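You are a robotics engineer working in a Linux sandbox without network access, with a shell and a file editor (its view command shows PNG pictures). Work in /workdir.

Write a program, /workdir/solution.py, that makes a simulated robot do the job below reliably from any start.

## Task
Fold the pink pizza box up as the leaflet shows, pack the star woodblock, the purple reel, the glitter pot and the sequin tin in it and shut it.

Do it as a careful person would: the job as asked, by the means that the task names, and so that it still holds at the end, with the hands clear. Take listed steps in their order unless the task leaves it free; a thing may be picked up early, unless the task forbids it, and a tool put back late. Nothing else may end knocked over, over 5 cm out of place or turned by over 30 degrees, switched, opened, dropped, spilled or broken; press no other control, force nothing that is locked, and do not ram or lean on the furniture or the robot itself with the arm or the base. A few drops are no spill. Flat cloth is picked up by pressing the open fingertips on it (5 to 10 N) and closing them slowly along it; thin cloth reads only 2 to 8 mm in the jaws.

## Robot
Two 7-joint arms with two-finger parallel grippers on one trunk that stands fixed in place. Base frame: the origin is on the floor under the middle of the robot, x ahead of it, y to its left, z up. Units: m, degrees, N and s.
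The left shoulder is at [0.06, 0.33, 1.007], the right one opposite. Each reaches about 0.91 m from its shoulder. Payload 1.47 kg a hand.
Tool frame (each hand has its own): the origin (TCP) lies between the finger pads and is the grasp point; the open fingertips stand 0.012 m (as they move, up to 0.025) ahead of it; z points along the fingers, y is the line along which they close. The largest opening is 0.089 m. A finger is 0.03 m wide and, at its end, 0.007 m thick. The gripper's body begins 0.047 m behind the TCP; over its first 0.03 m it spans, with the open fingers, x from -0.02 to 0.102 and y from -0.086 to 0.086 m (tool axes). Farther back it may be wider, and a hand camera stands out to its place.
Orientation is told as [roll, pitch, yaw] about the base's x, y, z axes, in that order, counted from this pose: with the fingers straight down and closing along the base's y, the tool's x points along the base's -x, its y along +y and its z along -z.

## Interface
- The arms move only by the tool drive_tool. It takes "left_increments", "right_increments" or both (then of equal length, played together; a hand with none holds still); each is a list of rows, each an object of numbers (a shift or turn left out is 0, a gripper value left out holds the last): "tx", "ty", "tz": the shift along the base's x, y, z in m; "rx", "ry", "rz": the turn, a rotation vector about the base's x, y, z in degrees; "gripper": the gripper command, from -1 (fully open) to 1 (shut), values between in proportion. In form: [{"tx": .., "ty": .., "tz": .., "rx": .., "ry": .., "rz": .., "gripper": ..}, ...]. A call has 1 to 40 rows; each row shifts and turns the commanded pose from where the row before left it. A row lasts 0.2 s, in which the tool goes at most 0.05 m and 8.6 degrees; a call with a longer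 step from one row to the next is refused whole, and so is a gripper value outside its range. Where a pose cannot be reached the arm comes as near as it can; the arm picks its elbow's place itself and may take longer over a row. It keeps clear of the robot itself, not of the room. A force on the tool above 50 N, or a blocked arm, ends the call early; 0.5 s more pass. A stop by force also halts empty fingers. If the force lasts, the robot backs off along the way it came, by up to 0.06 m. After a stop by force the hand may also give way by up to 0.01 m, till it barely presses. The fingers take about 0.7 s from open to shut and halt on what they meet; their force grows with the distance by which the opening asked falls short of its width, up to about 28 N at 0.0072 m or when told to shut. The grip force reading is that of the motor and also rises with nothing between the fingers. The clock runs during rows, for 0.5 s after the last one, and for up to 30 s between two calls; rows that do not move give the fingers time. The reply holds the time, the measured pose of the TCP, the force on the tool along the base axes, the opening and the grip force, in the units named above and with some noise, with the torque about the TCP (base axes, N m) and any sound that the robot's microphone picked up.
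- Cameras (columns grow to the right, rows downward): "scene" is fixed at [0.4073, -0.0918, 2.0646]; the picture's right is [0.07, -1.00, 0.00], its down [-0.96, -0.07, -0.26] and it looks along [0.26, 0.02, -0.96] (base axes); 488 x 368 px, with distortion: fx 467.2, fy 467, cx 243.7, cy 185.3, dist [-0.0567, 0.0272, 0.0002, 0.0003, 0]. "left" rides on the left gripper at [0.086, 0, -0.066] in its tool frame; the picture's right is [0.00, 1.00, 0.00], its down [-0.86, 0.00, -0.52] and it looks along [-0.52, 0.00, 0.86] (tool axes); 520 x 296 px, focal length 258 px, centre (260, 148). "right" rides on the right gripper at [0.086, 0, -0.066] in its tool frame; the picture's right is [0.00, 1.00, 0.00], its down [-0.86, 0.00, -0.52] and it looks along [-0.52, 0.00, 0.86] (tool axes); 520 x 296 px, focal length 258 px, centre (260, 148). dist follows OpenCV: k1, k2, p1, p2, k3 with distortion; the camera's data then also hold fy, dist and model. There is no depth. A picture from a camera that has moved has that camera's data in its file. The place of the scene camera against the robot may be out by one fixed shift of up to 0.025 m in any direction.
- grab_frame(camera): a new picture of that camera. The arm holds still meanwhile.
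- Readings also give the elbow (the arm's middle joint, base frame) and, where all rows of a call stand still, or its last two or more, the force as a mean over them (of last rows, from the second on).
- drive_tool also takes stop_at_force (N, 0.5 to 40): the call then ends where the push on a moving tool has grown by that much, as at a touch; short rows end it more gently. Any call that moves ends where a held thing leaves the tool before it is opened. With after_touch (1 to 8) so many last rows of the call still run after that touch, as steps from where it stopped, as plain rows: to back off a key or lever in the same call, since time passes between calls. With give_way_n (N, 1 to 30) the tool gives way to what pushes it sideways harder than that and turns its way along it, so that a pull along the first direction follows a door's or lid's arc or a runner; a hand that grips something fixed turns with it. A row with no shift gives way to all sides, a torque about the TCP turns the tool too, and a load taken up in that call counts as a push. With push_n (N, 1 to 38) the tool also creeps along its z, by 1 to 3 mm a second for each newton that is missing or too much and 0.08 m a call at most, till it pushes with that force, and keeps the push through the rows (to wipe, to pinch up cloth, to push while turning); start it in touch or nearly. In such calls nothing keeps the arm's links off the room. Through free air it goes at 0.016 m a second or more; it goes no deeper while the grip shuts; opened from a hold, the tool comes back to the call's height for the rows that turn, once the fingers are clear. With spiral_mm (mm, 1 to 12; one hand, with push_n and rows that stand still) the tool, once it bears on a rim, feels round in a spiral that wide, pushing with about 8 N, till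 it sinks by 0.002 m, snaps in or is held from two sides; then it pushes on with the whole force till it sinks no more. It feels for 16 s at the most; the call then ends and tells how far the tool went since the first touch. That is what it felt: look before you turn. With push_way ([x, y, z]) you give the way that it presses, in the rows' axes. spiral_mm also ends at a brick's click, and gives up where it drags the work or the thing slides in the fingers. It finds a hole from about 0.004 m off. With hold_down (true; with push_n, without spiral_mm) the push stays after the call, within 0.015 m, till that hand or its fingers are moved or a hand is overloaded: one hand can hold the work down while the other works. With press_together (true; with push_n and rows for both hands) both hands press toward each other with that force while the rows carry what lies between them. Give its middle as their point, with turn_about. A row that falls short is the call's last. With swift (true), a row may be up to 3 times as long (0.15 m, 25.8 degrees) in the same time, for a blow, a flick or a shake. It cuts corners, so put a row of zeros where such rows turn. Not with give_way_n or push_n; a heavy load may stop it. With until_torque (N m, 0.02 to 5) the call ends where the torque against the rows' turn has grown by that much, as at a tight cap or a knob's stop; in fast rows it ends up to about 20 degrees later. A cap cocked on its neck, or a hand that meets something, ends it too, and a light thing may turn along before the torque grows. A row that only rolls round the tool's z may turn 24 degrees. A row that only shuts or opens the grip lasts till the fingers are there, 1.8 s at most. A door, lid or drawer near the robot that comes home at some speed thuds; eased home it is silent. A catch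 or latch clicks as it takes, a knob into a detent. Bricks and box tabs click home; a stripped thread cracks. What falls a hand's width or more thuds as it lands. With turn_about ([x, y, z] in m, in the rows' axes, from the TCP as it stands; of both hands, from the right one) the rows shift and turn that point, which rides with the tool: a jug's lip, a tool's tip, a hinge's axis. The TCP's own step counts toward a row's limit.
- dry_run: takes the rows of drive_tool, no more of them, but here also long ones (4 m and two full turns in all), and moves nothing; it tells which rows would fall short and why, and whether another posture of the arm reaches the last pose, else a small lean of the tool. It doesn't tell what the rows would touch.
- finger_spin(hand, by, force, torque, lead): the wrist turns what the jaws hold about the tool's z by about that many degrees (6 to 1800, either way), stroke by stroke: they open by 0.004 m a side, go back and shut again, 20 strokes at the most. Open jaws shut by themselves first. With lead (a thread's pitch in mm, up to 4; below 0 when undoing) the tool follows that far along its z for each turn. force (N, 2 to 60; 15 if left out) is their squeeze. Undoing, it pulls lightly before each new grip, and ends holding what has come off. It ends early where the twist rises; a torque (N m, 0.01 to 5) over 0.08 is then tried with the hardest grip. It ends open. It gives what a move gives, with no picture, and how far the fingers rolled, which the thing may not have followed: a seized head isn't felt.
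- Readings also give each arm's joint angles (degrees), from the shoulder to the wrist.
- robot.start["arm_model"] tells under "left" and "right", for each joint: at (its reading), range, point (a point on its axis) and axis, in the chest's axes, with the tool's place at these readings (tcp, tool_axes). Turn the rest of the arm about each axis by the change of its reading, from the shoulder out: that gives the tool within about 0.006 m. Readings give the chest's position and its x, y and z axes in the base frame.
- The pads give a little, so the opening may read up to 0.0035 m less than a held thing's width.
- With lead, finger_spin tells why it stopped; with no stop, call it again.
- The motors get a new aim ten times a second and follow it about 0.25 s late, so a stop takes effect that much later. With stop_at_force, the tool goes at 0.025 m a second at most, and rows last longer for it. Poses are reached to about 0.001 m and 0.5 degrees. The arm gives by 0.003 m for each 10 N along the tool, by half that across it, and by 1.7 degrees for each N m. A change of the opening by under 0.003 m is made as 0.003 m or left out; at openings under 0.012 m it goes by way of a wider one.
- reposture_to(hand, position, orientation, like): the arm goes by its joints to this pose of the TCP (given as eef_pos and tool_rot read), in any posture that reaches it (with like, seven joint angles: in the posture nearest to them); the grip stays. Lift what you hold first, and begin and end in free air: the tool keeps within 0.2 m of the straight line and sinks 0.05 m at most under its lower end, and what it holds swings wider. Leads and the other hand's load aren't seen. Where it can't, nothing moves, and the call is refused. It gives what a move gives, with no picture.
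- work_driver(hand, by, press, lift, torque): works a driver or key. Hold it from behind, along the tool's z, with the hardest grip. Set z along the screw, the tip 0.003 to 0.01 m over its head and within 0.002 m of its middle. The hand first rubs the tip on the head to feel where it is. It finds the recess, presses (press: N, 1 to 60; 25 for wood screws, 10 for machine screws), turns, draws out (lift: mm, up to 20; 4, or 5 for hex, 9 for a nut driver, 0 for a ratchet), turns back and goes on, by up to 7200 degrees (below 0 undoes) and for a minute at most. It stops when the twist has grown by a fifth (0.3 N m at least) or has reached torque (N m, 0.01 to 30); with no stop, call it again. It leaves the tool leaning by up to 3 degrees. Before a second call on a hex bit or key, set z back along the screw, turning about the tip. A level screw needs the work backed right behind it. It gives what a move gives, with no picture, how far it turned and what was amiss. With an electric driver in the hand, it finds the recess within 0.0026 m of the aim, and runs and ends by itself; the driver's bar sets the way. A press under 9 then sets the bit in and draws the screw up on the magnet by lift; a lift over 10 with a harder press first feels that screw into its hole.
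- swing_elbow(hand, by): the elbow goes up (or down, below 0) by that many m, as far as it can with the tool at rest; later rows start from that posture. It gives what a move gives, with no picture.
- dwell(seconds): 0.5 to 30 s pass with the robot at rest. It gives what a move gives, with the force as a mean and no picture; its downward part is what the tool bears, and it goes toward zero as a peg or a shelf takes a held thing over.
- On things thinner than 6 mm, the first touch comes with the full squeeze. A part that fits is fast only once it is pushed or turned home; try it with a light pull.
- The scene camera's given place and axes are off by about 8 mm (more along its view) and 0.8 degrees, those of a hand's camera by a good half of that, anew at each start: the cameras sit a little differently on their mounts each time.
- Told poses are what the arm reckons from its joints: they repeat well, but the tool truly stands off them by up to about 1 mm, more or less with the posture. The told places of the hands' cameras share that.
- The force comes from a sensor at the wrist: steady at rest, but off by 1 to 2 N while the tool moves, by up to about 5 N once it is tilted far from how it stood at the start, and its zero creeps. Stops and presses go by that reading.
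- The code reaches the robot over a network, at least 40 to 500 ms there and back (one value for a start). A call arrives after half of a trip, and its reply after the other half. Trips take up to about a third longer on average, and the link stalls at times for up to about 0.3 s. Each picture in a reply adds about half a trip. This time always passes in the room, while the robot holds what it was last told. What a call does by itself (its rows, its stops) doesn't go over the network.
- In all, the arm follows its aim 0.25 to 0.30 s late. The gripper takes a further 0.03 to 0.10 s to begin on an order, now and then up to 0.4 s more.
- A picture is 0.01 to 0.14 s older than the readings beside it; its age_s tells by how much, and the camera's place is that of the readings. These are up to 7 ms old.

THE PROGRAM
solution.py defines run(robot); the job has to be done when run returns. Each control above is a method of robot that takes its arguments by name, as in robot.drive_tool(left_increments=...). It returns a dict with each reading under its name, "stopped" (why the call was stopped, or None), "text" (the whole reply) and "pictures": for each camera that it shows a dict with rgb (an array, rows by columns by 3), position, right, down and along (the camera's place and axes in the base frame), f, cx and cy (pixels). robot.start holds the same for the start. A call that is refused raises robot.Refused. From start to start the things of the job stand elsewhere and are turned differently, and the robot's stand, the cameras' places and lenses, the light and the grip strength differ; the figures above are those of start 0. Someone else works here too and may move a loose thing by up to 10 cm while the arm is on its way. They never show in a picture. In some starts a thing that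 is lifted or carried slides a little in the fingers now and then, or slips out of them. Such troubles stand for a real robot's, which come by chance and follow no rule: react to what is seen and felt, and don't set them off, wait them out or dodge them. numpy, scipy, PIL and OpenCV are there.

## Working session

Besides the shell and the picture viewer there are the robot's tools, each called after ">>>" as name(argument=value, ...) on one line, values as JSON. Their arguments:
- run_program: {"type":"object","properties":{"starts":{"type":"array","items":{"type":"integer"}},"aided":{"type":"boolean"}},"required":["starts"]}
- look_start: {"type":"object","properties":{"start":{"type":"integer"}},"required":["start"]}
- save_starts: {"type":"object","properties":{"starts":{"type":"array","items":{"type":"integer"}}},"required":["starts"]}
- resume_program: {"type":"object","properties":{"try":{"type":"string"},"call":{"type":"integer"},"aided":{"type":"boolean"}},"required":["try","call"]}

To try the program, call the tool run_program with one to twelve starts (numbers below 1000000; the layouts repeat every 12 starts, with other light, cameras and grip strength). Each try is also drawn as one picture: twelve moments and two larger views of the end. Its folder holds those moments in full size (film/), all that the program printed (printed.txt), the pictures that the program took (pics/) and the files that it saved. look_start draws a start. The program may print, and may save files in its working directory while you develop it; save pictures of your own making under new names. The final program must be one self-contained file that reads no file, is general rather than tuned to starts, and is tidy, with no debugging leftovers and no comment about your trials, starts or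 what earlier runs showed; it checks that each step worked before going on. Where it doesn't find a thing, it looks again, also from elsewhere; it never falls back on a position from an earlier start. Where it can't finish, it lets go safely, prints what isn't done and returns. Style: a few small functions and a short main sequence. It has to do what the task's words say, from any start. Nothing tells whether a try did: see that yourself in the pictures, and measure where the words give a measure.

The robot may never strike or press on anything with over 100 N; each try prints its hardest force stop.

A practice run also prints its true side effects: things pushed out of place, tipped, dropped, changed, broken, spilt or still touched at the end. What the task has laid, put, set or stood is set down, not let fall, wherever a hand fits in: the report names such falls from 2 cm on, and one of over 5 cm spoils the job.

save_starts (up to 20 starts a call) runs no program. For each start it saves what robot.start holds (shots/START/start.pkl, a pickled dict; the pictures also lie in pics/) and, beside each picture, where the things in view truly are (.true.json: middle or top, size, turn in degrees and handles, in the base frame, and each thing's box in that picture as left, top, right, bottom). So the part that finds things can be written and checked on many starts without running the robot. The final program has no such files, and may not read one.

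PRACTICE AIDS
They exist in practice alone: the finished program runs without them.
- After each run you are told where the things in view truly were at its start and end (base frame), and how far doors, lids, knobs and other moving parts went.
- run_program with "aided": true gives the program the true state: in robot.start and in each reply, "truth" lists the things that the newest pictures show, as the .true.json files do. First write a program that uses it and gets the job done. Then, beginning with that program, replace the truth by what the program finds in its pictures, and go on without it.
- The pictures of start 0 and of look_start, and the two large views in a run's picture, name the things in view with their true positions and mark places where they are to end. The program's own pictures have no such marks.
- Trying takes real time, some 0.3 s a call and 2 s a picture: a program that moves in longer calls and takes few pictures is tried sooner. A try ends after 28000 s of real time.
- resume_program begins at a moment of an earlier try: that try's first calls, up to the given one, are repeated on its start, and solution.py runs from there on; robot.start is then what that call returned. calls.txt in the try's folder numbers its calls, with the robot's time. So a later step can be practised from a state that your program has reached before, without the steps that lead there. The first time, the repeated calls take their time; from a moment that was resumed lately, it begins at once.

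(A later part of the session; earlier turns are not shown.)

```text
truly, at the end (base frame, m): pink pizza box middle [0.596, -0.262, 0.741], turned 173.0 degrees; star woodblock middle [0.82, -0.131, 0.752], turned 144.0 degrees; pink pizza box inside top [0.596, -0.264, 0.743], turned 173.0 degrees; purple reel middle [0.911, -0.153, 0.75], turned -7.0 degrees; glitter pot middle [0.736, 0.069, 0.752], turned -3.0 degrees; sequin tin middle [0.778, -0.337, 0.75], turned 136.0 degrees; pink pizza box right back ear middle [0.484, -0.354, 0.741], turned to 0.0 degrees (shut 90.0, open 0.0); pink pizza box right lid wing middle [0.481, -0.459, 0.741], turned to 0.0 degrees (shut 90.0, open 0.0); pink pizza box right side middle [0.496, -0.25, 0.741], turned to 0.0 degrees (shut 90.0, open 0.0); pink pizza box back wall middle [0.584, -0.367, 0.741], turned to -0.0 degrees (shut 90.0, open 0.0); pink pizza box lid middle [0.572, -0.467, 0.741], turned to 0.0 degrees (shut 90.0, open 0.0); pink pizza box right front ear middle [0.509, -0.144, 0.741], turned to 0.0 degrees (shut 90.0, open 0.0); pink pizza box lid flap middle [0.56, -0.562, 0.741], turned to 0.0 degrees (shut 90.0, open 0.0); pink pizza box left back ear middle [0.683, -0.378, 0.741], turned to 0.0 degrees (shut 90.0, open 0.0); pink pizza box left lid wing middle [0.662, -0.481, 0.741], turned to 0.0 degrees (shut 90.0, open 0.0); pink pizza box front wall middle [0.609, -0.157, 0.741], turned to -0.0 degrees (shut 90.0, open 0.0)
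truly, parts that move: pink pizza box right back ear turns from 90 (shut) to 0 (open) degrees: 0 at the start, 0 to 0 on the way, 0 at the end; pink pizza box right lid wing turns from 90 (shut) to 0 (open) degrees: 0 at the start, 0 to 0 on the way, 0 at the end; pink pizza box back wall turns from 90 (shut) to 0 (open) degrees: -0 at the start, -0 to -0 on the way, -0 at the end; pink pizza box right side turns from 90 (shut) to 0 (open) degrees: 0 at the start, 0 to 0 on the way, 0 at the end; pink pizza box lid turns from 90 (shut) to 0 (open) degrees: 0 at the start, 0 to 0 on the way, 0 at the end; pink pizza box left back ear turns from 90 (shut) to 0 (open) degrees: 0 at the start, 0 to 0 on the way, 0 at the end; pink pizza box right front ear turns from 90 (shut) to 0 (open) degrees: 0 at the start, 0 to 0 on the way, 0 at the end; pink pizza box lid flap turns from 90 (shut) to 0 (open) degrees: 0 at the start, 0 to 0 on the way, 0 at the end
view 7 left [0.7173 0.0762 0.752 ] -21.111309174809648 [15.2, 27.0, 5.8, 109.3, -8.2, 12.6, 6.4]
view 13 right [ 0.8914 -0.1571  0.75  ] 11.74946728660487 [9.1, 56.5, 4.5, 58.4, -5.5, 34.0, 2.3]
view 17 right [ 0.8007 -0.1361  0.752 ] 14.673033567867357 [10.6, 37.4, 4.7, 91.9, -6.5, 19.6, 4.6]
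view 21 right [ 0.758  -0.3368  0.75  ] -0.5585762537764313 [-2.0, 25.9, 1.4, 110.9, -2.3, 12.1, 1.6]
view 24 right [ 0.5577 -0.3278  0.74  ] 0 [-1.5, -15.5, 1.9, 151.6, -0.5, 12.8, 1.3]
view 27 right [ 0.5577 -0.2678  0.74  ] 70 [18.8, 4.3, -27.4, 126.9, 43.9, 51.5, -107.3]
      corrected [ 1.1 -0.2  1.2] [-0.2  1.2  0.5]
view 31 right [ 0.5577 -0.4278  0.74  ] -60 [11.6, -6.5, -9.3, 130.0, -39.5, 47.9, 87.4]

start 8: the program ran to its end; ended at 55 s after 31 calls; force stops 0; side effects: none; picture: runs/033_start8/film.png
truly, at the start (base frame, m): pink pizza box middle [0.636, -0.161, 0.741], turned -163.0 degrees; star woodblock middle [0.823, -0.066, 0.752], turned -96.0 degrees; pink pizza box inside top [0.636, -0.163, 0.743], turned -163.0 degrees; purple reel middle [0.559, 0.265, 0.75], turned 34.0 degrees; glitter pot middle [0.753, 0.155, 0.752], turned -126.0 degrees; sequin tin middle [0.863, -0.393, 0.75], turned 74.0 degrees; pink pizza box right side middle [0.54, -0.191, 0.741], turned to 0.0 degrees (shut 90.0, open 0.0); pink pizza box right back ear middle [0.571, -0.291, 0.741], turned to 0.0 degrees (shut 90.0, open 0.0); pink pizza box right front ear middle [0.509, -0.089, 0.741], turned to 0.0 degrees (shut 90.0, open 0.0); pink pizza box inner wall middle [0.592, -0.018, 0.741], turned to 0.0 degrees (shut 90.0, open 0.0); pink pizza box back wall middle [0.667, -0.262, 0.741], turned to -0.0 degrees (shut 90.0, open 0.0); pink pizza box wall top middle [0.598, -0.039, 0.741], turned to 0.0 degrees (shut 90.0, open 0.0); pink pizza box front wall middle [0.605, -0.06, 0.741], turned to -0.0 degrees (shut 90.0, open 0.0); pink pizza box right lid wing middle [0.61, -0.388, 0.741], turned to 0.0 degrees (shut 90.0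, open 0.0); pink pizza box lid middle [0.697, -0.358, 0.741], turned to 0.0 degrees (shut 90.0, open 0.0); pink pizza box left front ear middle [0.7, -0.03, 0.741], turned to 0.0 degrees (shut 90.0, open 0.0)
truly, at the end (base frame, m): pink pizza box middle [0.636, -0.161, 0.741], turned -163.0 degrees; star woodblock middle [0.823, -0.066, 0.752], turned -96.0 degrees; pink pizza box inside top [0.636, -0.163, 0.743], turned -163.0 degrees; purple reel middle [0.559, 0.265, 0.75], turned 34.0 degrees; glitter pot middle [0.753, 0.155, 0.752], turned -126.0 degrees; sequin tin middle [0.863, -0.393, 0.75], turned 74.0 degrees; pink pizza box right back ear middle [0.571, -0.291, 0.741], turned to 0.0 degrees (shut 90.0, open 0.0); pink pizza box right lid wing middle [0.61, -0.388, 0.741], turned to 0.0 degrees (shut 90.0, open 0.0); pink pizza box right side middle [0.54, -0.191, 0.741], turned to 0.0 degrees (shut 90.0, open 0.0); pink pizza box back wall middle [0.667, -0.262, 0.741], turned to -0.0 degrees (shut 90.0, open 0.0); pink pizza box lid middle [0.697, -0.358, 0.741], turned to 0.0 degrees (shut 90.0, open 0.0); pink pizza box right front ear middle [0.509, -0.089, 0.741], turned to 0.0 degrees (shut 90.0, open 0.0); pink pizza box lid flap middle [0.725, -0.45, 0.741], turned to 0.0 degrees (shut 90.0, open 0.0); pink pizza box left lid wing middle [0.785, -0.334, 0.741], turned to 0.0 degrees (shut 90.0, open 0.0); pink pizza box front wall middle [0.605, -0.06, 0.741], turned to -0.0 degrees (shut 90.0, open 0.0); pink pizza box left back ear middle [0.763, -0.232, 0.741], turned to 0.0 degrees (shut 90.0, open 0.0)
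truly, parts that move: pink pizza box right side turns from 90 (shut) to 0 (open) degrees: 0 at the start, 0 to 0 on the way, 0 at the end; pink pizza box right back ear turns from 90 (shut) to 0 (open) degrees: 0 at the start, 0 to 0 on the way, 0 at the end; pink pizza box right front ear turns from 90 (shut) to 0 (open) degrees: 0 at the start, 0 to 0 on the way, 0 at the end; pink pizza box inner wall turns from 90 (shut) to 0 (open) degrees: 0 at the start, 0 to 0 on the way, 0 at the end; pink pizza box back wall turns from 90 (shut) to 0 (open) degrees: -0 at the start, -0 to -0 on the way, -0 at the end; pink pizza box wall top turns from 90 (shut) to 0 (open) degrees: 0 at the start, 0 to 0 on the way, 0 at the end; pink pizza box front wall turns from 90 (shut) to 0 (open) degrees: -0 at the start, -0 to -0 on the way, -0 at the end; pink pizza box right lid wing turns from 90 (shut) to 0 (open) degrees: 0 at the start, 0 to 0 on the way, 0 at the end
view 7 left [0.5392 0.2676 0.75  ] -7.421590325704322 [4.6, -8.7, 3.8, 157.7, 4.0, -0.4, -2.9]
view 11 left [0.7336 0.1599 0.752 ] -14.172337700131962 [7.1, 25.5, 6.7, 111.6, -9.5, 12.3, 7.1]
view 17 right [ 0.8041 -0.0725  0.752 ] 19.0857542073149 [14.9, 41.6, 5.1, 85.0, -7.7, 22.3, 4.8]
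view 21 right [ 0.8431 -0.3914  0.75  ] -4.485996515053711 [-5.2, 41.2, 0.9, 85.5, -0.5, 22.2, 0.0]
view 24 right [ 0.6278 -0.2367  0.74  ] 0 [14.8, -0.7, -5.2, 135.4, -21.2, 15.2, 29.0]
view 27 right [ 0.6278 -0.1767  0.74  ] 70 [1.5, 14.9, 2.3, 113.6, 40.3, 45.7, -93.9]
view 30 right [ 0.6278 -0.3367  0.74  ] -60 [29.5, 8.8, -17.5, 112.4, -34.2, 54.0, 91.6]

start 9: the program ran to its end; ended at 72 s after 39 calls; force stops 0; side effects: none; picture: runs/033_start9/film.png
truly, at the start (base frame, m): pink pizza box middle [0.639, 0.023, 0.741], turned -175.0 degrees; star woodblock middle [0.828, 0.152, 0.752], turned -121.0 degrees; pink pizza box inside top [0.639, 0.021, 0.743], turned -175.0 degrees; purple reel middle [0.74, 0.246, 0.75], turned 78.0 degrees; glitter pot middle [0.814, -0.155, 0.752], turned -76.0 degrees; sequin tin middle [0.799, -0.319, 0.75], turned -2.0 degrees; pink pizza box right back ear middle [0.547, -0.09, 0.741], turned to 0.0 degrees (shut 90.0, open 0.0); pink pizza box right front ear middle [0.53, 0.121, 0.741], turned to 0.0 degrees (shut 90.0, open 0.0); pink pizza box right lid wing middle [0.565, -0.193, 0.741], turned to 0.0 degrees (shut 90.0, open 0.0); pink pizza box right side middle [0.538, 0.014, 0.741], turned to 0.0 degrees (shut 90.0, open 0.0); pink pizza box inner wall middle [0.626, 0.172, 0.741], turned to 0.0 degrees (shut 90.0, open 0.0); pink pizza box wall top middle [0.628, 0.15, 0.741], turned to 0.0 degrees (shut 90.0, open 0.0); pink pizza box front wall middle [0.63, 0.128, 0.741], turned to -0.0 degrees (shut 90.0, open 0.0); pink pizza box lid middle [0.656, -0.183, 0.741], turned to 0.0 degrees (shut 90.0, open 0.0); pink pizza box back wall middle [0.647, -0.083, 0.741], turned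 to -0.0 degrees (shut 90.0, open 0.0); pink pizza box lid flap middle [0.664, -0.279, 0.741], turned to 0.0 degrees (shut 90.0, open 0.0)
truly, at the end (base frame, m): pink pizza box middle [0.639, 0.023, 0.741], turned -175.0 degrees; star woodblock middle [0.828, 0.152, 0.752], turned -121.0 degrees; pink pizza box inside top [0.639, 0.021, 0.743], turned -175.0 degrees; purple reel middle [0.74, 0.246, 0.75], turned 78.0 degrees; glitter pot middle [0.814, -0.155, 0.752], turned -76.0 degrees; sequin tin middle [0.799, -0.319, 0.75], turned -2.0 degrees; pink pizza box right lid wing middle [0.565, -0.193, 0.741], turned to 0.0 degrees (shut 90.0, open 0.0); pink pizza box lid flap middle [0.664, -0.279, 0.741], turned to 0.0 degrees (shut 90.0, open 0.0); pink pizza box right front ear middle [0.53, 0.121, 0.741], turned to 0.0 degrees (shut 90.0, open 0.0); pink pizza box inner wall middle [0.626, 0.172, 0.741], turned to 0.0 degrees (shut 90.0, open 0.0); pink pizza box lid middle [0.656, -0.183, 0.741], turned to 0.0 degrees (shut 90.0, open 0.0); pink pizza box wall top middle [0.628, 0.15, 0.741], turned to 0.0 degrees (shut 90.0, open 0.0); pink pizza box right back ear middle [0.547, -0.09, 0.741], turned to 0.0 degrees (shut 90.0, open 0.0); pink pizza box front wall middle [0.63, 0.128, 0.741], turned to -0.0 degrees (shut 90.0, open 0.0); pink pizza box back wall middle [0.647, -0.083, 0.741], turned to -0.0 degrees (shut 90.0, open 0.0); pink pizza box left lid wing middle [0.747, -0.178, 0.741], turned to 0.0 degrees (shut 90.0, open 0.0)
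truly, parts that move: pink pizza box right back ear turns from 90 (shut) to 0 (open) degrees: 0 at the start, 0 to 0 on the way, 0 at the end; pink pizza box right front ear turns from 90 (shut) to 0 (open) degrees: 0 at the start, 0 to 0 on the way, 0 at the end; pink pizza box right lid wing turns from 90 (shut) to 0 (open) degrees: 0 at the start, 0 to 0 on the way, 0 at the end; pink pizza box right side turns from 90 (shut) to 0 (open) degrees: 0 at the start, 0 to 0 on the way, 0 at the end; pink pizza box inner wall turns from 90 (shut) to 0 (open) degrees: 0 at the start, 0 to 0 on the way, 0 at the end; pink pizza box wall top turns from 90 (shut) to 0 (open) degrees: 0 at the start, 0 to 0 on the way, 0 at the end; pink pizza box front wall turns from 90 (shut) to 0 (open) degrees: -0 at the start, -0 to -0 on the way, -0 at the end; pink pizza box lid turns from 90 (shut) to 0 (open) degrees: 0 at the start, 0 to 0 on the way, 0 at the end
view 7 left [0.7202 0.2485 0.75  ] -7.042039173729404 [5.8, 20.6, 1.2, 119.3, -1.6, 8.7, 1.5]
view 11 left [0.8085 0.1565 0.752 ] -13.04909080052018 [9.9, 37.9, 3.7, 91.2, -5.7, 19.7, 4.1]
view 14 left [ 0.6152 -0.0493  0.74  ] 0 [52.9, 20.4, -13.8, 104.9, -27.6, 34.2, 61.1]
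view 17 left [ 0.6152 -0.1093  0.74  ] -70 [8.5, 31.2, 28.9, 99.2, 9.9, 28.6, -47.1]
view 20 left [0.6152 0.0507 0.74  ] 60 [53.2, 35.1, -17.4, 73.6, -21.7, 78.3, 103.8]
view 25 right [ 0.7945 -0.1595  0.752 ] 13.066742747201323 [9.6, 35.3, 3.8, 95.9, -5.5, 17.5, 3.7]
view 29 right [ 0.779  -0.3193  0.75  ] 0.8527835371486423 [-0.1, 29.4, 1.0, 105.4, -2.0, 13.9, 1.8]
view 32 right [ 0.6152 -0.0493  0.74  ] 0 [41.1, 9.7, -10.3, 120.1, -32.5, 26.6, 57.5]
view 35 right [0.6152 0.0107 0.74  ] 70 [2.9, 21.4, 24.0, 109.9, 26.6, 30.6, -66.9]
view 38 right [ 0.6152 -0.1493  0.74  ] -60 [44.2, 21.0, -13.2, 94.3, -28.4, 68.3, 102.9]

start 10: the program ran to its end; ended at 59 s after 39 calls; force stops 0; side effects: none; picture: runs/033_start10/film.png
truly, at the start (base frame, m): pink pizza box middle [0.655, 0.031, 0.741], turned 169.0 degrees; star woodblock middle [0.769, 0.324, 0.752], turned -120.0 degrees; pink pizza box inside top [0.655, 0.029, 0.743], turned 169.0 degrees; purple reel middle [0.611, 0.269, 0.75], turned 140.0 degrees; glitter pot middle [0.691, 0.261, 0.752], turned -27.0 degrees; sequin tin middle [0.825, -0.307, 0.75], turned -12.0 degrees; pink pizza box right back ear middle [0.537, -0.053, 0.741], turned to 0.0 degrees (shut 90.0, open 0.0); pink pizza box right lid wing middle [0.526, -0.157, 0.741], turned to 0.0 degrees (shut 90.0, open 0.0); pink pizza box right side middle [0.556, 0.05, 0.741], turned to 0.0 degrees (shut 90.0, open 0.0); pink pizza box back wall middle [0.635, -0.073, 0.741], turned to -0.0 degrees (shut 90.0, open 0.0); pink pizza box lid middle [0.616, -0.172, 0.741], turned to 0.0 degrees (shut 90.0, open 0.0); pink pizza box lid flap middle [0.598, -0.266, 0.741], turned to 0.0 degrees (shut 90.0,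 open 0.0); pink pizza box right front ear middle [0.577, 0.155, 0.741], turned to 0.0 degrees (shut 90.0, open 0.0)
truly, at the end (base frame, m): pink pizza box middle [0.655, 0.031, 0.741], turned 169.0 degrees; star woodblock middle [0.769, 0.324, 0.752], turned -120.0 degrees; pink pizza box inside top [0.655, 0.029, 0.743], turned 169.0 degrees; purple reel middle [0.611, 0.269, 0.75], turned 140.0 degrees; glitter pot middle [0.691, 0.261, 0.752], turned -27.0 degrees; sequin tin middle [0.825, -0.307, 0.75], turned -12.0 degrees; pink pizza box lid flap middle [0.598, -0.266, 0.741], turned to 0.0 degrees (shut 90.0, open 0.0); pink pizza box right lid wing middle [0.526, -0.157, 0.741], turned to 0.0 degrees (shut 90.0, open 0.0); pink pizza box right front ear middle [0.577, 0.155, 0.741], turned to 0.0 degrees (shut 90.0, open 0.0); pink pizza box lid middle [0.616, -0.172, 0.741], turned to 0.0 degrees (shut 90.0, open 0.0); pink pizza box inner wall middle [0.683, 0.179, 0.741], turned to 0.0 degrees (shut 90.0, open 0.0); pink pizza box left lid wing middle [0.706, -0.191, 0.741], turned to 0.0 degrees (shut 90.0, open 0.0); pink pizza box wall top middle [0.679, 0.157, 0.741], turned to 0.0 degrees (shut 90.0, open 0.0); pink pizza box front wall middle [0.675, 0.135, 0.741], turned to -0.0 degrees (shut 90.0, open 0.0); pink pizza box right back ear middle [0.537, -0.053, 0.741], turned to 0.0 degrees (shut 90.0, open 0.0); pink pizza box right side middle [0.556, 0.05, 0.741], turned to 0.0 degrees (shut 90.0, open 0.0)
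truly, parts that move: pink pizza box right back ear turns from 90 (shut) to 0 (open) degrees: 0 at the start, 0 to 0 on the way, 0 at the end; pink pizza box right lid wing turns from 90 (shut) to 0 (open) degrees: 0 at the start, 0 to 0 on the way, 0 at the end; pink pizza box right side turns from 90 (shut) to 0 (open) degrees: 0 at the start, 0 to 0 on the way, 0 at the end; pink pizza box back wall turns from 90 (shut) to 0 (open) degrees: -0 at the start, -0 to -0 on the way, -0 at the end; pink pizza box lid turns from 90 (shut) to 0 (open) degrees: 0 at the start, 0 to 0 on the way, 0 at the end; pink pizza box lid flap turns from 90 (shut) to 0 (open) degrees: 0 at the start, 0 to 0 on the way, 0 at the end; pink pizza box right front ear turns from 90 (shut) to 0 (open) degrees: 0 at the start, 0 to 0 on the way, 0 at the end; pink pizza box inner wall turns from 90 (shut) to 0 (open) degrees: 0 at the start, 0 to 0 on the way, 0 at the end
view 7 left [0.5911 0.2712 0.75  ] -6.317364743327596 [2.7, 0.4, 3.5, 147.6, -0.9, 0.7, 0.9]
view 11 left [0.6711 0.2632 0.752 ] -6.240512341407717 [3.3, 13.0, 2.6, 130.7, -2.8, 5.1, 2.1]
view 15 left [0.749  0.3242 0.752 ] -0.48486103080759907 [0.0, 24.4, 0.5, 113.1, -1.3, 11.4, 1.5]
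view 18 left [ 0.6122 -0.032   0.74  ] 0 [48.1, 17.8, -9.7, 108.5, -31.1, 32.9, 62.6]
view 21 left [ 0.6122 -0.092   0.74  ] -70 [3.7, 29.6, 32.3, 102.8, 9.9, 27.2, -48.6]
view 24 left [0.6122 0.068  0.74  ] 60 [49.7, 31.4, -13.1, 78.7, -24.9, 76.3, 105.3]
view 29 right [ 0.805  -0.3076  0.75  ] 1.7220994492015704 [2.3, 33.6, -0.6, 98.6, 0.3, 16.5, -0.1]
view 32 right [ 0.6122 -0.032   0.74  ] 0 [47.7, 11.1, -15.2, 118.3, -30.4, 27.8, 57.8]
view 35 right [0.6122 0.028  0.74  ] 70 [7.0, 21.7, 21.5, 109.3, 27.4, 29.9, -65.5]
view 38 right [ 0.6122 -0.132   0.74  ] -60 [48.9, 23.0, -17.3, 92.1, -26.2, 69.1, 102.8]

start 11: the program ran to its end; ended at 68 s after 41 calls; force stops 0; side effects: none; picture: runs/033_start11/film.png
truly, at the start (base frame, m): pink pizza box middle [0.635, 0.076, 0.741], turned 174.0 degrees; star woodblock middle [0.701, 0.296, 0.752], turned -140.0 degrees; pink pizza box inside top [0.635, 0.074, 0.743], turned 174.0 degrees; purple reel middle [0.845, 0.277, 0.75], turned -155.0 degrees; glitter pot middle [0.784, -0.117, 0.752], turned 37.0 degrees; sequin tin middle [0.778, -0.232, 0.75], turned -20.0 degrees; pink pizza box right lid wing middle [0.522, -0.122, 0.741], turned to 0.0 degrees (shut 90.0, open 0.0); pink pizza box right front ear middle [0.547, 0.193, 0.741], turned to 0.0 degrees (shut 90.0, open 0.0); pink pizza box right back ear middle [0.524, -0.018, 0.741], turned to 0.0 degrees (shut 90.0, open 0.0); pink pizza box lid flap middle [0.602, -0.225, 0.741], turned to 0.0 degrees (shut 90.0, open 0.0); pink pizza box lid middle [0.613, -0.129, 0.741], turned to 0.0 degrees (shut 90.0, open 0.0); pink pizza box right side middle [0.535, 0.087, 0.741], turned to 0.0 degrees (shut 90.0, open 0.0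); pink pizza box back wall middle [0.624, -0.029, 0.741], turned to -0.0 degrees (shut 90.0, open 0.0); pink pizza box front wall middle [0.647, 0.181, 0.741], turned to -0.0 degrees (shut 90.0, open 0.0); pink pizza box wall top middle [0.649, 0.203, 0.741], turned to 0.0 degrees (shut 90.0, open 0.0); pink pizza box inner wall middle [0.652, 0.225, 0.741], turned to 0.0 degrees (shut 90.0, open 0.0)
truly, at the end (base frame, m): pink pizza box middle [0.635, 0.076, 0.741], turned 174.0 degrees; star woodblock middle [0.701, 0.296, 0.752], turned -140.0 degrees; pink pizza box inside top [0.635, 0.074, 0.743], turned 174.0 degrees; purple reel middle [0.845, 0.277, 0.75], turned -155.0 degrees; glitter pot middle [0.784, -0.117, 0.752], turned 37.0 degrees; sequin tin middle [0.778, -0.232, 0.75], turned -20.0 degrees; pink pizza box right front ear middle [0.547, 0.193, 0.741], turned to 0.0 degrees (shut 90.0, open 0.0); pink pizza box lid flap middle [0.602, -0.225, 0.741], turned to 0.0 degrees (shut 90.0, open 0.0); pink pizza box inner wall middle [0.652, 0.225, 0.741], turned to 0.0 degrees (shut 90.0, open 0.0); pink pizza box right lid wing middle [0.522, -0.122, 0.741], turned to 0.0 degrees (shut 90.0, open 0.0); pink pizza box wall top middle [0.649, 0.203, 0.741], turned to 0.0 degrees (shut 90.0, open 0.0); pink pizza box front wall middle [0.647, 0.181, 0.741], turned to -0.0 degrees (shut 90.0, open 0.0); pink pizza box lid middle [0.613, -0.129, 0.741], turned to 0.0 degrees (shut 90.0, open 0.0); pink pizza box right side middle [0.535, 0.087, 0.741], turned to 0.0 degrees (shut 90.0, open 0.0); pink pizza box left lid wing middle [0.703, -0.142, 0.741], turned to 0.0 degrees (shut 90.0, open 0.0); pink pizza box right back ear middle [0.524, -0.018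, 0.741], turned to 0.0 degrees (shut 90.0, open 0.0)
truly, parts that move: pink pizza box right lid wing turns from 90 (shut) to 0 (open) degrees: 0 at the start, 0 to 0 on the way, 0 at the end; pink pizza box right front ear turns from 90 (shut) to 0 (open) degrees: 0 at the start, 0 to 0 on the way, 0 at the end; pink pizza box right back ear turns from 90 (shut) to 0 (open) degrees: 0 at the start, 0 to 0 on the way, 0 at the end; pink pizza box lid flap turns from 90 (shut) to 0 (open) degrees: 0 at the start, 0 to 0 on the way, 0 at the end; pink pizza box lid turns from 90 (shut) to 0 (open) degrees: 0 at the start, 0 to 0 on the way, 0 at the end; pink pizza box right side turns from 90 (shut) to 0 (open) degrees: 0 at the start, 0 to 0 on the way, 0 at the end; pink pizza box back wall turns from 90 (shut) to 0 (open) degrees: -0 at the start, -0 to -0 on the way, -0 at the end; pink pizza box front wall turns from 90 (shut) to 0 (open) degrees: -0 at the start, -0 to -0 on the way, -0 at the end
view 7 left [0.825  0.2783 0.75  ] -3.862515623825051 [3.1, 37.5, 0.9, 91.8, -1.8, 19.4, 1.3]
view 11 left [0.681  0.2971 0.752 ] -3.0362443846844487 [1.8, 14.2, 1.2, 128.8, -1.0, 6.0, 1.1]
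view 14 left [0.5978 0.0095 0.74  ] 0 [38.1, 10.9, -2.0, 117.6, -36.5, 30.3, 64.5]
view 17 left [ 0.5978 -0.0505  0.74  ] -70 [-2.0, 23.4, 34.4, 111.0, 17.0, 26.4, -56.3]
view 20 left [0.5978 0.1095 0.74  ] 60 [42.2, 22.9, -5.8, 90.6, -30.0, 72.8, 107.2]
view 25 right [ 0.7648 -0.1226  0.752 ] 16.393824771289424 [11.8, 32.1, 4.8, 100.9, -6.8, 16.2, 4.9]
view 29 right [ 0.7582 -0.2347  0.75  ] 7.7722879300745555 [4.8, 27.0, 2.9, 109.2, -4.4, 12.7, 3.3]
view 32 right [0.5978 0.0095 0.74  ] 0 [47.7, 13.3, -10.2, 114.7, -33.3, 31.1, 63.8]
      corrected [-0.1  0.2 -1. ] [ 0.8 -0.2  0. ]
view 36 right [0.5978 0.0695 0.74  ] 70 [5.0, 24.3, 28.7, 108.4, 18.7, 27.1, -55.9]
      corrected [-0.3 -0.3  0.5] [-0.7 -0.3  0.6]
view 40 right [ 0.5978 -0.0905  0.74  ] -60 [49.3, 25.8, -12.8, 87.0, -26.6, 73.9, 106.4]
```

```bash
cd /workdir; ls; ls runs | tail -20; cat dev/lib.py
```

```text
__pycache__
a.png
all_scene.png
b.png
dev
dev_old
leaf.png
pics
runs
shots
solution.py
start0
025_start1
026_start1
027_start1
028_start1
029_start1
030_start1
031_start1
032_start1
033_start0
033_start1
033_start10
033_start11
033_start2
033_start3
033_start4
033_start5
033_start6
033_start7
033_start8
033_start9
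import re, numpy as np, cv2
from scipy.spatial.transform import Rotation as Rot
np.set_printoptions(precision=4,suppress=True,linewidth=200)
UP=np.array([0,0,1.]); DOWN_POSE=np.diag([-1.,1,-1]); MM=1e-3
SIDE={'left':1,'right':-1}; OPEN=.0889; TABLE=.74
def unit(v): v=np.asarray(v,float); return v/np.linalg.norm(v)
def turn(axis,deg): return Rot.from_rotvec(unit(axis)*deg,degrees=True).as_matrix()
def sin(d): return np.sin(np.radians(d))
def cos(d): return np.cos(np.radians(d))
def azimuth(v): return np.degrees(np.arctan2(v[1],v[0]))
def wrap(a): return (a+180)%360-180
def aim(along,camera):
    z=unit(along); x=unit(camera-z*(z@camera)); return np.stack([x,np.cross(z,x),z],1)
def ahead(w): return np.sqrt(.055**2-(w/2-.009)**2)-.030
def shoulder(h): return np.array([.06,.33*SIDE[h],1.007])
def split(R):
    axis=np.cross(-UP,R[:,2]); lean=axis/max(np.linalg.norm(axis),1e-9)*np.degrees(np.arccos(np.clip(-R[2,2],-1,1)))
    return lean,azimuth(Rot.from_rotvec(-lean,degrees=True).apply(R[:,0]))
def join(lean,az): return Rot.from_rotvec(lean,degrees=True).as_matrix()@aim(-UP,np.array([cos(az),sin(az),0]))
class Failed(Exception): pass
class Arms:
    def __init__(s,robot): s.robot=robot; s.r=robot.start; s.T={}; s.n=0; s.note(s.r); s.w={h:s.r[h+'_opening'] for h in SIDE}
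    def note(s,r):
        s.fresh={t['name'].replace('pink pizza box ',''):t for t in r.get('truth') or []}; s.T.update(s.fresh)
    def call(s,name,**k):
        r=getattr(s.robot,name)(**k); s.note(r); s.n+=1
        if 'left_eef_pos' in r: s.r=r
        extra=[l for l in r['text'].split('\n') if not l.startswith(('left','right','chest','time_s')) and 'as much as was asked' not in l and not re.fullmatch(r'stops so far: \d+, the hardest at \d+ N',l)]
        if extra and name!='grab_frame': print('   >>',s.n,' | '.join(extra)[:300])
        return r
    def pose(s,h): return np.array(s.r[h+'_eef_pos']),Rot.from_euler('xyz',s.r[h+'_tool_rot'],degrees=True).as_matrix()@DOWN_POSE
    def force(s,h): return np.array(s.r[h+'_ft_force'])
    def tip(s,h):
        p,R=s.pose(h); return p+R[:,2]*ahead(s.r[h+'_opening'])
    def rows(s,h,way,step,swing=8):
        p,R=s.pose(h); w=s.w[h]; out=[]; s.plan=[]
        for q,Q,v in way:
            v=w if v is None else v
            d=q-p; rv=Rot.from_matrix(Q@R.T).as_rotvec(degrees=True)
            n=int(np.ceil(max(1,np.linalg.norm(d)/step,np.linalg.norm(rv)/swing)))
            for i in range(n):
                row=dict(zip(('tx','ty','tz','rx','ry','rz'),map(float,np.r_[d,rv]/n)))
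                if v!=w: row['gripper']=float(np.clip(1-2*(w+(v-w)*(i+1)/n)/OPEN,-1,1))
                out.append(row); t=(i+1)/n; s.plan.append((p+d*t,Rot.from_rotvec(rv*t,degrees=True).as_matrix()@R,w+(v-w)*t))
            p,R,w=q,Q,v
        s.w[h]=w
        return out
    def drive(s,h,rows,**k):
        for i in range(0,len(rows),40):
            r=s.call('drive_tool',**{h+'_increments':rows[i:i+40]},**k)
            if r['stopped']: return False
        return True
    def follow(s,h,way,step=.04,rest=0,swing=8,carrying=False,**k):
        rows=s.rows(h,way,step,swing)+[{}]*rest
        while rows:
            stop=s.call('drive_tool',**{h+'_increments':rows[:40]},**k)['stopped']; done=40
            if stop:
                if carrying or 'held thing' not in stop: return False
                done=int(re.search(r'row (\d+)',s.r['text']).group(1))
                left=s.plan[done:]
                rows=s.rows(h,left,step,swing)+[{}]*rest if left else []
            else: rows=rows[40:]; s.plan=s.plan[40:]
        return True
    def shift(s,h,d,step=.04,w=None,**k):
        p,R=s.pose(h); return s.follow(h,[(p+d,R,w)],step,**k)
    def jaws(s,h,w): s.w[h]=w; s.drive(h,[{'gripper':float(1-2*w/OPEN)}])
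    def travel(s,h,goal,over=.12):
        q,Q,w=goal; low=np.r_[q[:2],max(q[2],min(TABLE+over,max(q[2]+.015,TABLE+.055)))]
        for _ in range(3):
            p,R=s.pose(h); (l0,a0),(l1,a1)=split(R),split(Q)
            mid=azimuth(p-shoulder(h)); a0=mid+wrap(a0-mid)
            mid=azimuth(q-shoulder(h)); a1=mid+wrap(a1-mid)
            p1=np.r_[p[:2],max(p[2],TABLE+over)]; q1=np.r_[q[:2],max(q[2],TABLE+over)]
            n=int(np.ceil(max(1,np.linalg.norm(q1-p1)/.045,np.hypot(a1-a0,np.linalg.norm(l1-l0))/8)))
            way=[(p1,R,None)]+[(p1+(q1-p1)*t,join(l0+(l1-l0)*t,a0+(a1-a0)*t),w) for t in np.arange(1,n+1)/n]+[(low,Q,w)]
            if s.drive(h,s.rows(h,way,.046,8.4)): break
        if low[2]>q[2] and not s.follow(h,[goal],.005,stop_at_force=10): raise Failed('blocked')
        if np.linalg.norm(s.pose(h)[0]-q)>.0015: s.follow(h,[goal],.005,stop_at_force=10); print('      corrected',np.round((s.pose(h)[0]-q)/MM,1),s.force(h))
        p,R=s.pose(h); e=np.linalg.norm(p-q); er=Rot.from_matrix(Q@R.T).magnitude()*57.3
        if e>.003 or er>2: print('   !! travel off',h,round(e,4),round(er,1),s.r[h+'_joint angles']); raise Failed('travel')
    def snap(s,c): return s.call('grab_frame',camera=c)['pictures'][c]
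class Box:
    def __init__(s,xy,yaw):
        s.o=np.array([xy[0],xy[1],TABLE]); s.yaw=yaw
        s.ey=np.array([-sin(yaw),cos(yaw),0]); s.near=1 if cos(yaw)<0 else -1; s.ex=-s.near*np.array([cos(yaw),sin(yaw),0])
        s.L,s.F=('left','right') if s.ey[1]>0 else ('right','left')
    def at(s,x,y,z): return s.o+(s.ex*x+s.ey*y+UP*z)*MM
    def local(s,p): d=(p-s.o)/MM; return np.array([d@s.ex,d@s.ey,d[2]])
    def dirs(s,v): return np.array([v@s.ex,v@s.ey,v[2]])
def leaning(toward,tilt,camera): return aim(-UP*cos(tilt)+unit(toward)*sin(tilt),camera)
def by_tip(tip,R,w,inward=None):
    p=tip-R[:,2]*ahead(w)
    if inward is not None: p=p+R[:,1]*np.sign(R[:,1]@inward)*w/2
    return p,R,w
def locate(a):
    t=a.T['pink pizza box']; yaw=t['yaw']; c=np.array(t['centre'])
    return Box(c,yaw)
SHORT={'left side':'Ls','right side':'Rs','left front ear':'Lfe','right front ear':'Rfe','left back ear':'Lbe','right back ear':'Rbe','front wall':'fw','wall top':'top','inner wall':'in','back wall':'bw','lid':'lid','lid flap':'flap','left lid wing':'Lw','right lid wing':'Rw'}
def say(a,tag,h=None,box=None):
    t=a.T['pink pizza box']; out=f"[{a.n}] {tag}: {t['centre']} {t['yaw']} {t['tilt']} "+' '.join(f"{v}={a.fresh[k]['now']:.0f}" for k,v in SHORT.items() if k in a.fresh and abs(a.fresh[k]['now'])>1.5)
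    if h: out+=f" | tip {np.round(box.local(a.tip(h)),1)} F {np.round(box.dirs(a.force(h)),1)} w {a.r[h+'_opening']}"
    print(out)
def park(a,h,over=.12): a.travel(h,(np.array([.42,.33*SIDE[h],.98]),join(np.zeros(3),0),None),over)
def touch(a,h,depth=.025): return not a.shift(h,-UP*depth,.004,stop_at_force=3)
def hold(a,box,h,x,y,tilt=35,force=25,over=.12):
    R=leaning(box.ey*(1 if h==box.F else -1),tilt,box.ex)
    a.travel(h,by_tip(box.at(x,y,18),R,0),over)
    touch(a,h); t0=a.tip(h)
    a.drive(h,[{}]*6,push_n=force,push_way=[0,0,-1],hold_down=True)
    a.shift(h,np.r_[a.force(h)[:2],0]*.0007,.003,push_n=force,push_way=[0,0,-1],hold_down=True)
    box.o[:2]+=(a.tip(h)-t0)[:2]
def release(a,h,up=.07): a.shift(h,UP*.012,.004); a.shift(h,UP*up)
def arc(hinge,out,up,r,ang): return hinge+(out*cos(ang)+up*sin(ang))*r*MM+(out*sin(ang)-up*cos(ang))*1.5*MM
def steps(a0,a1,d=8): return np.linspace(a0,a1,int(np.ceil(abs(a1-a0)/d))+1)
```

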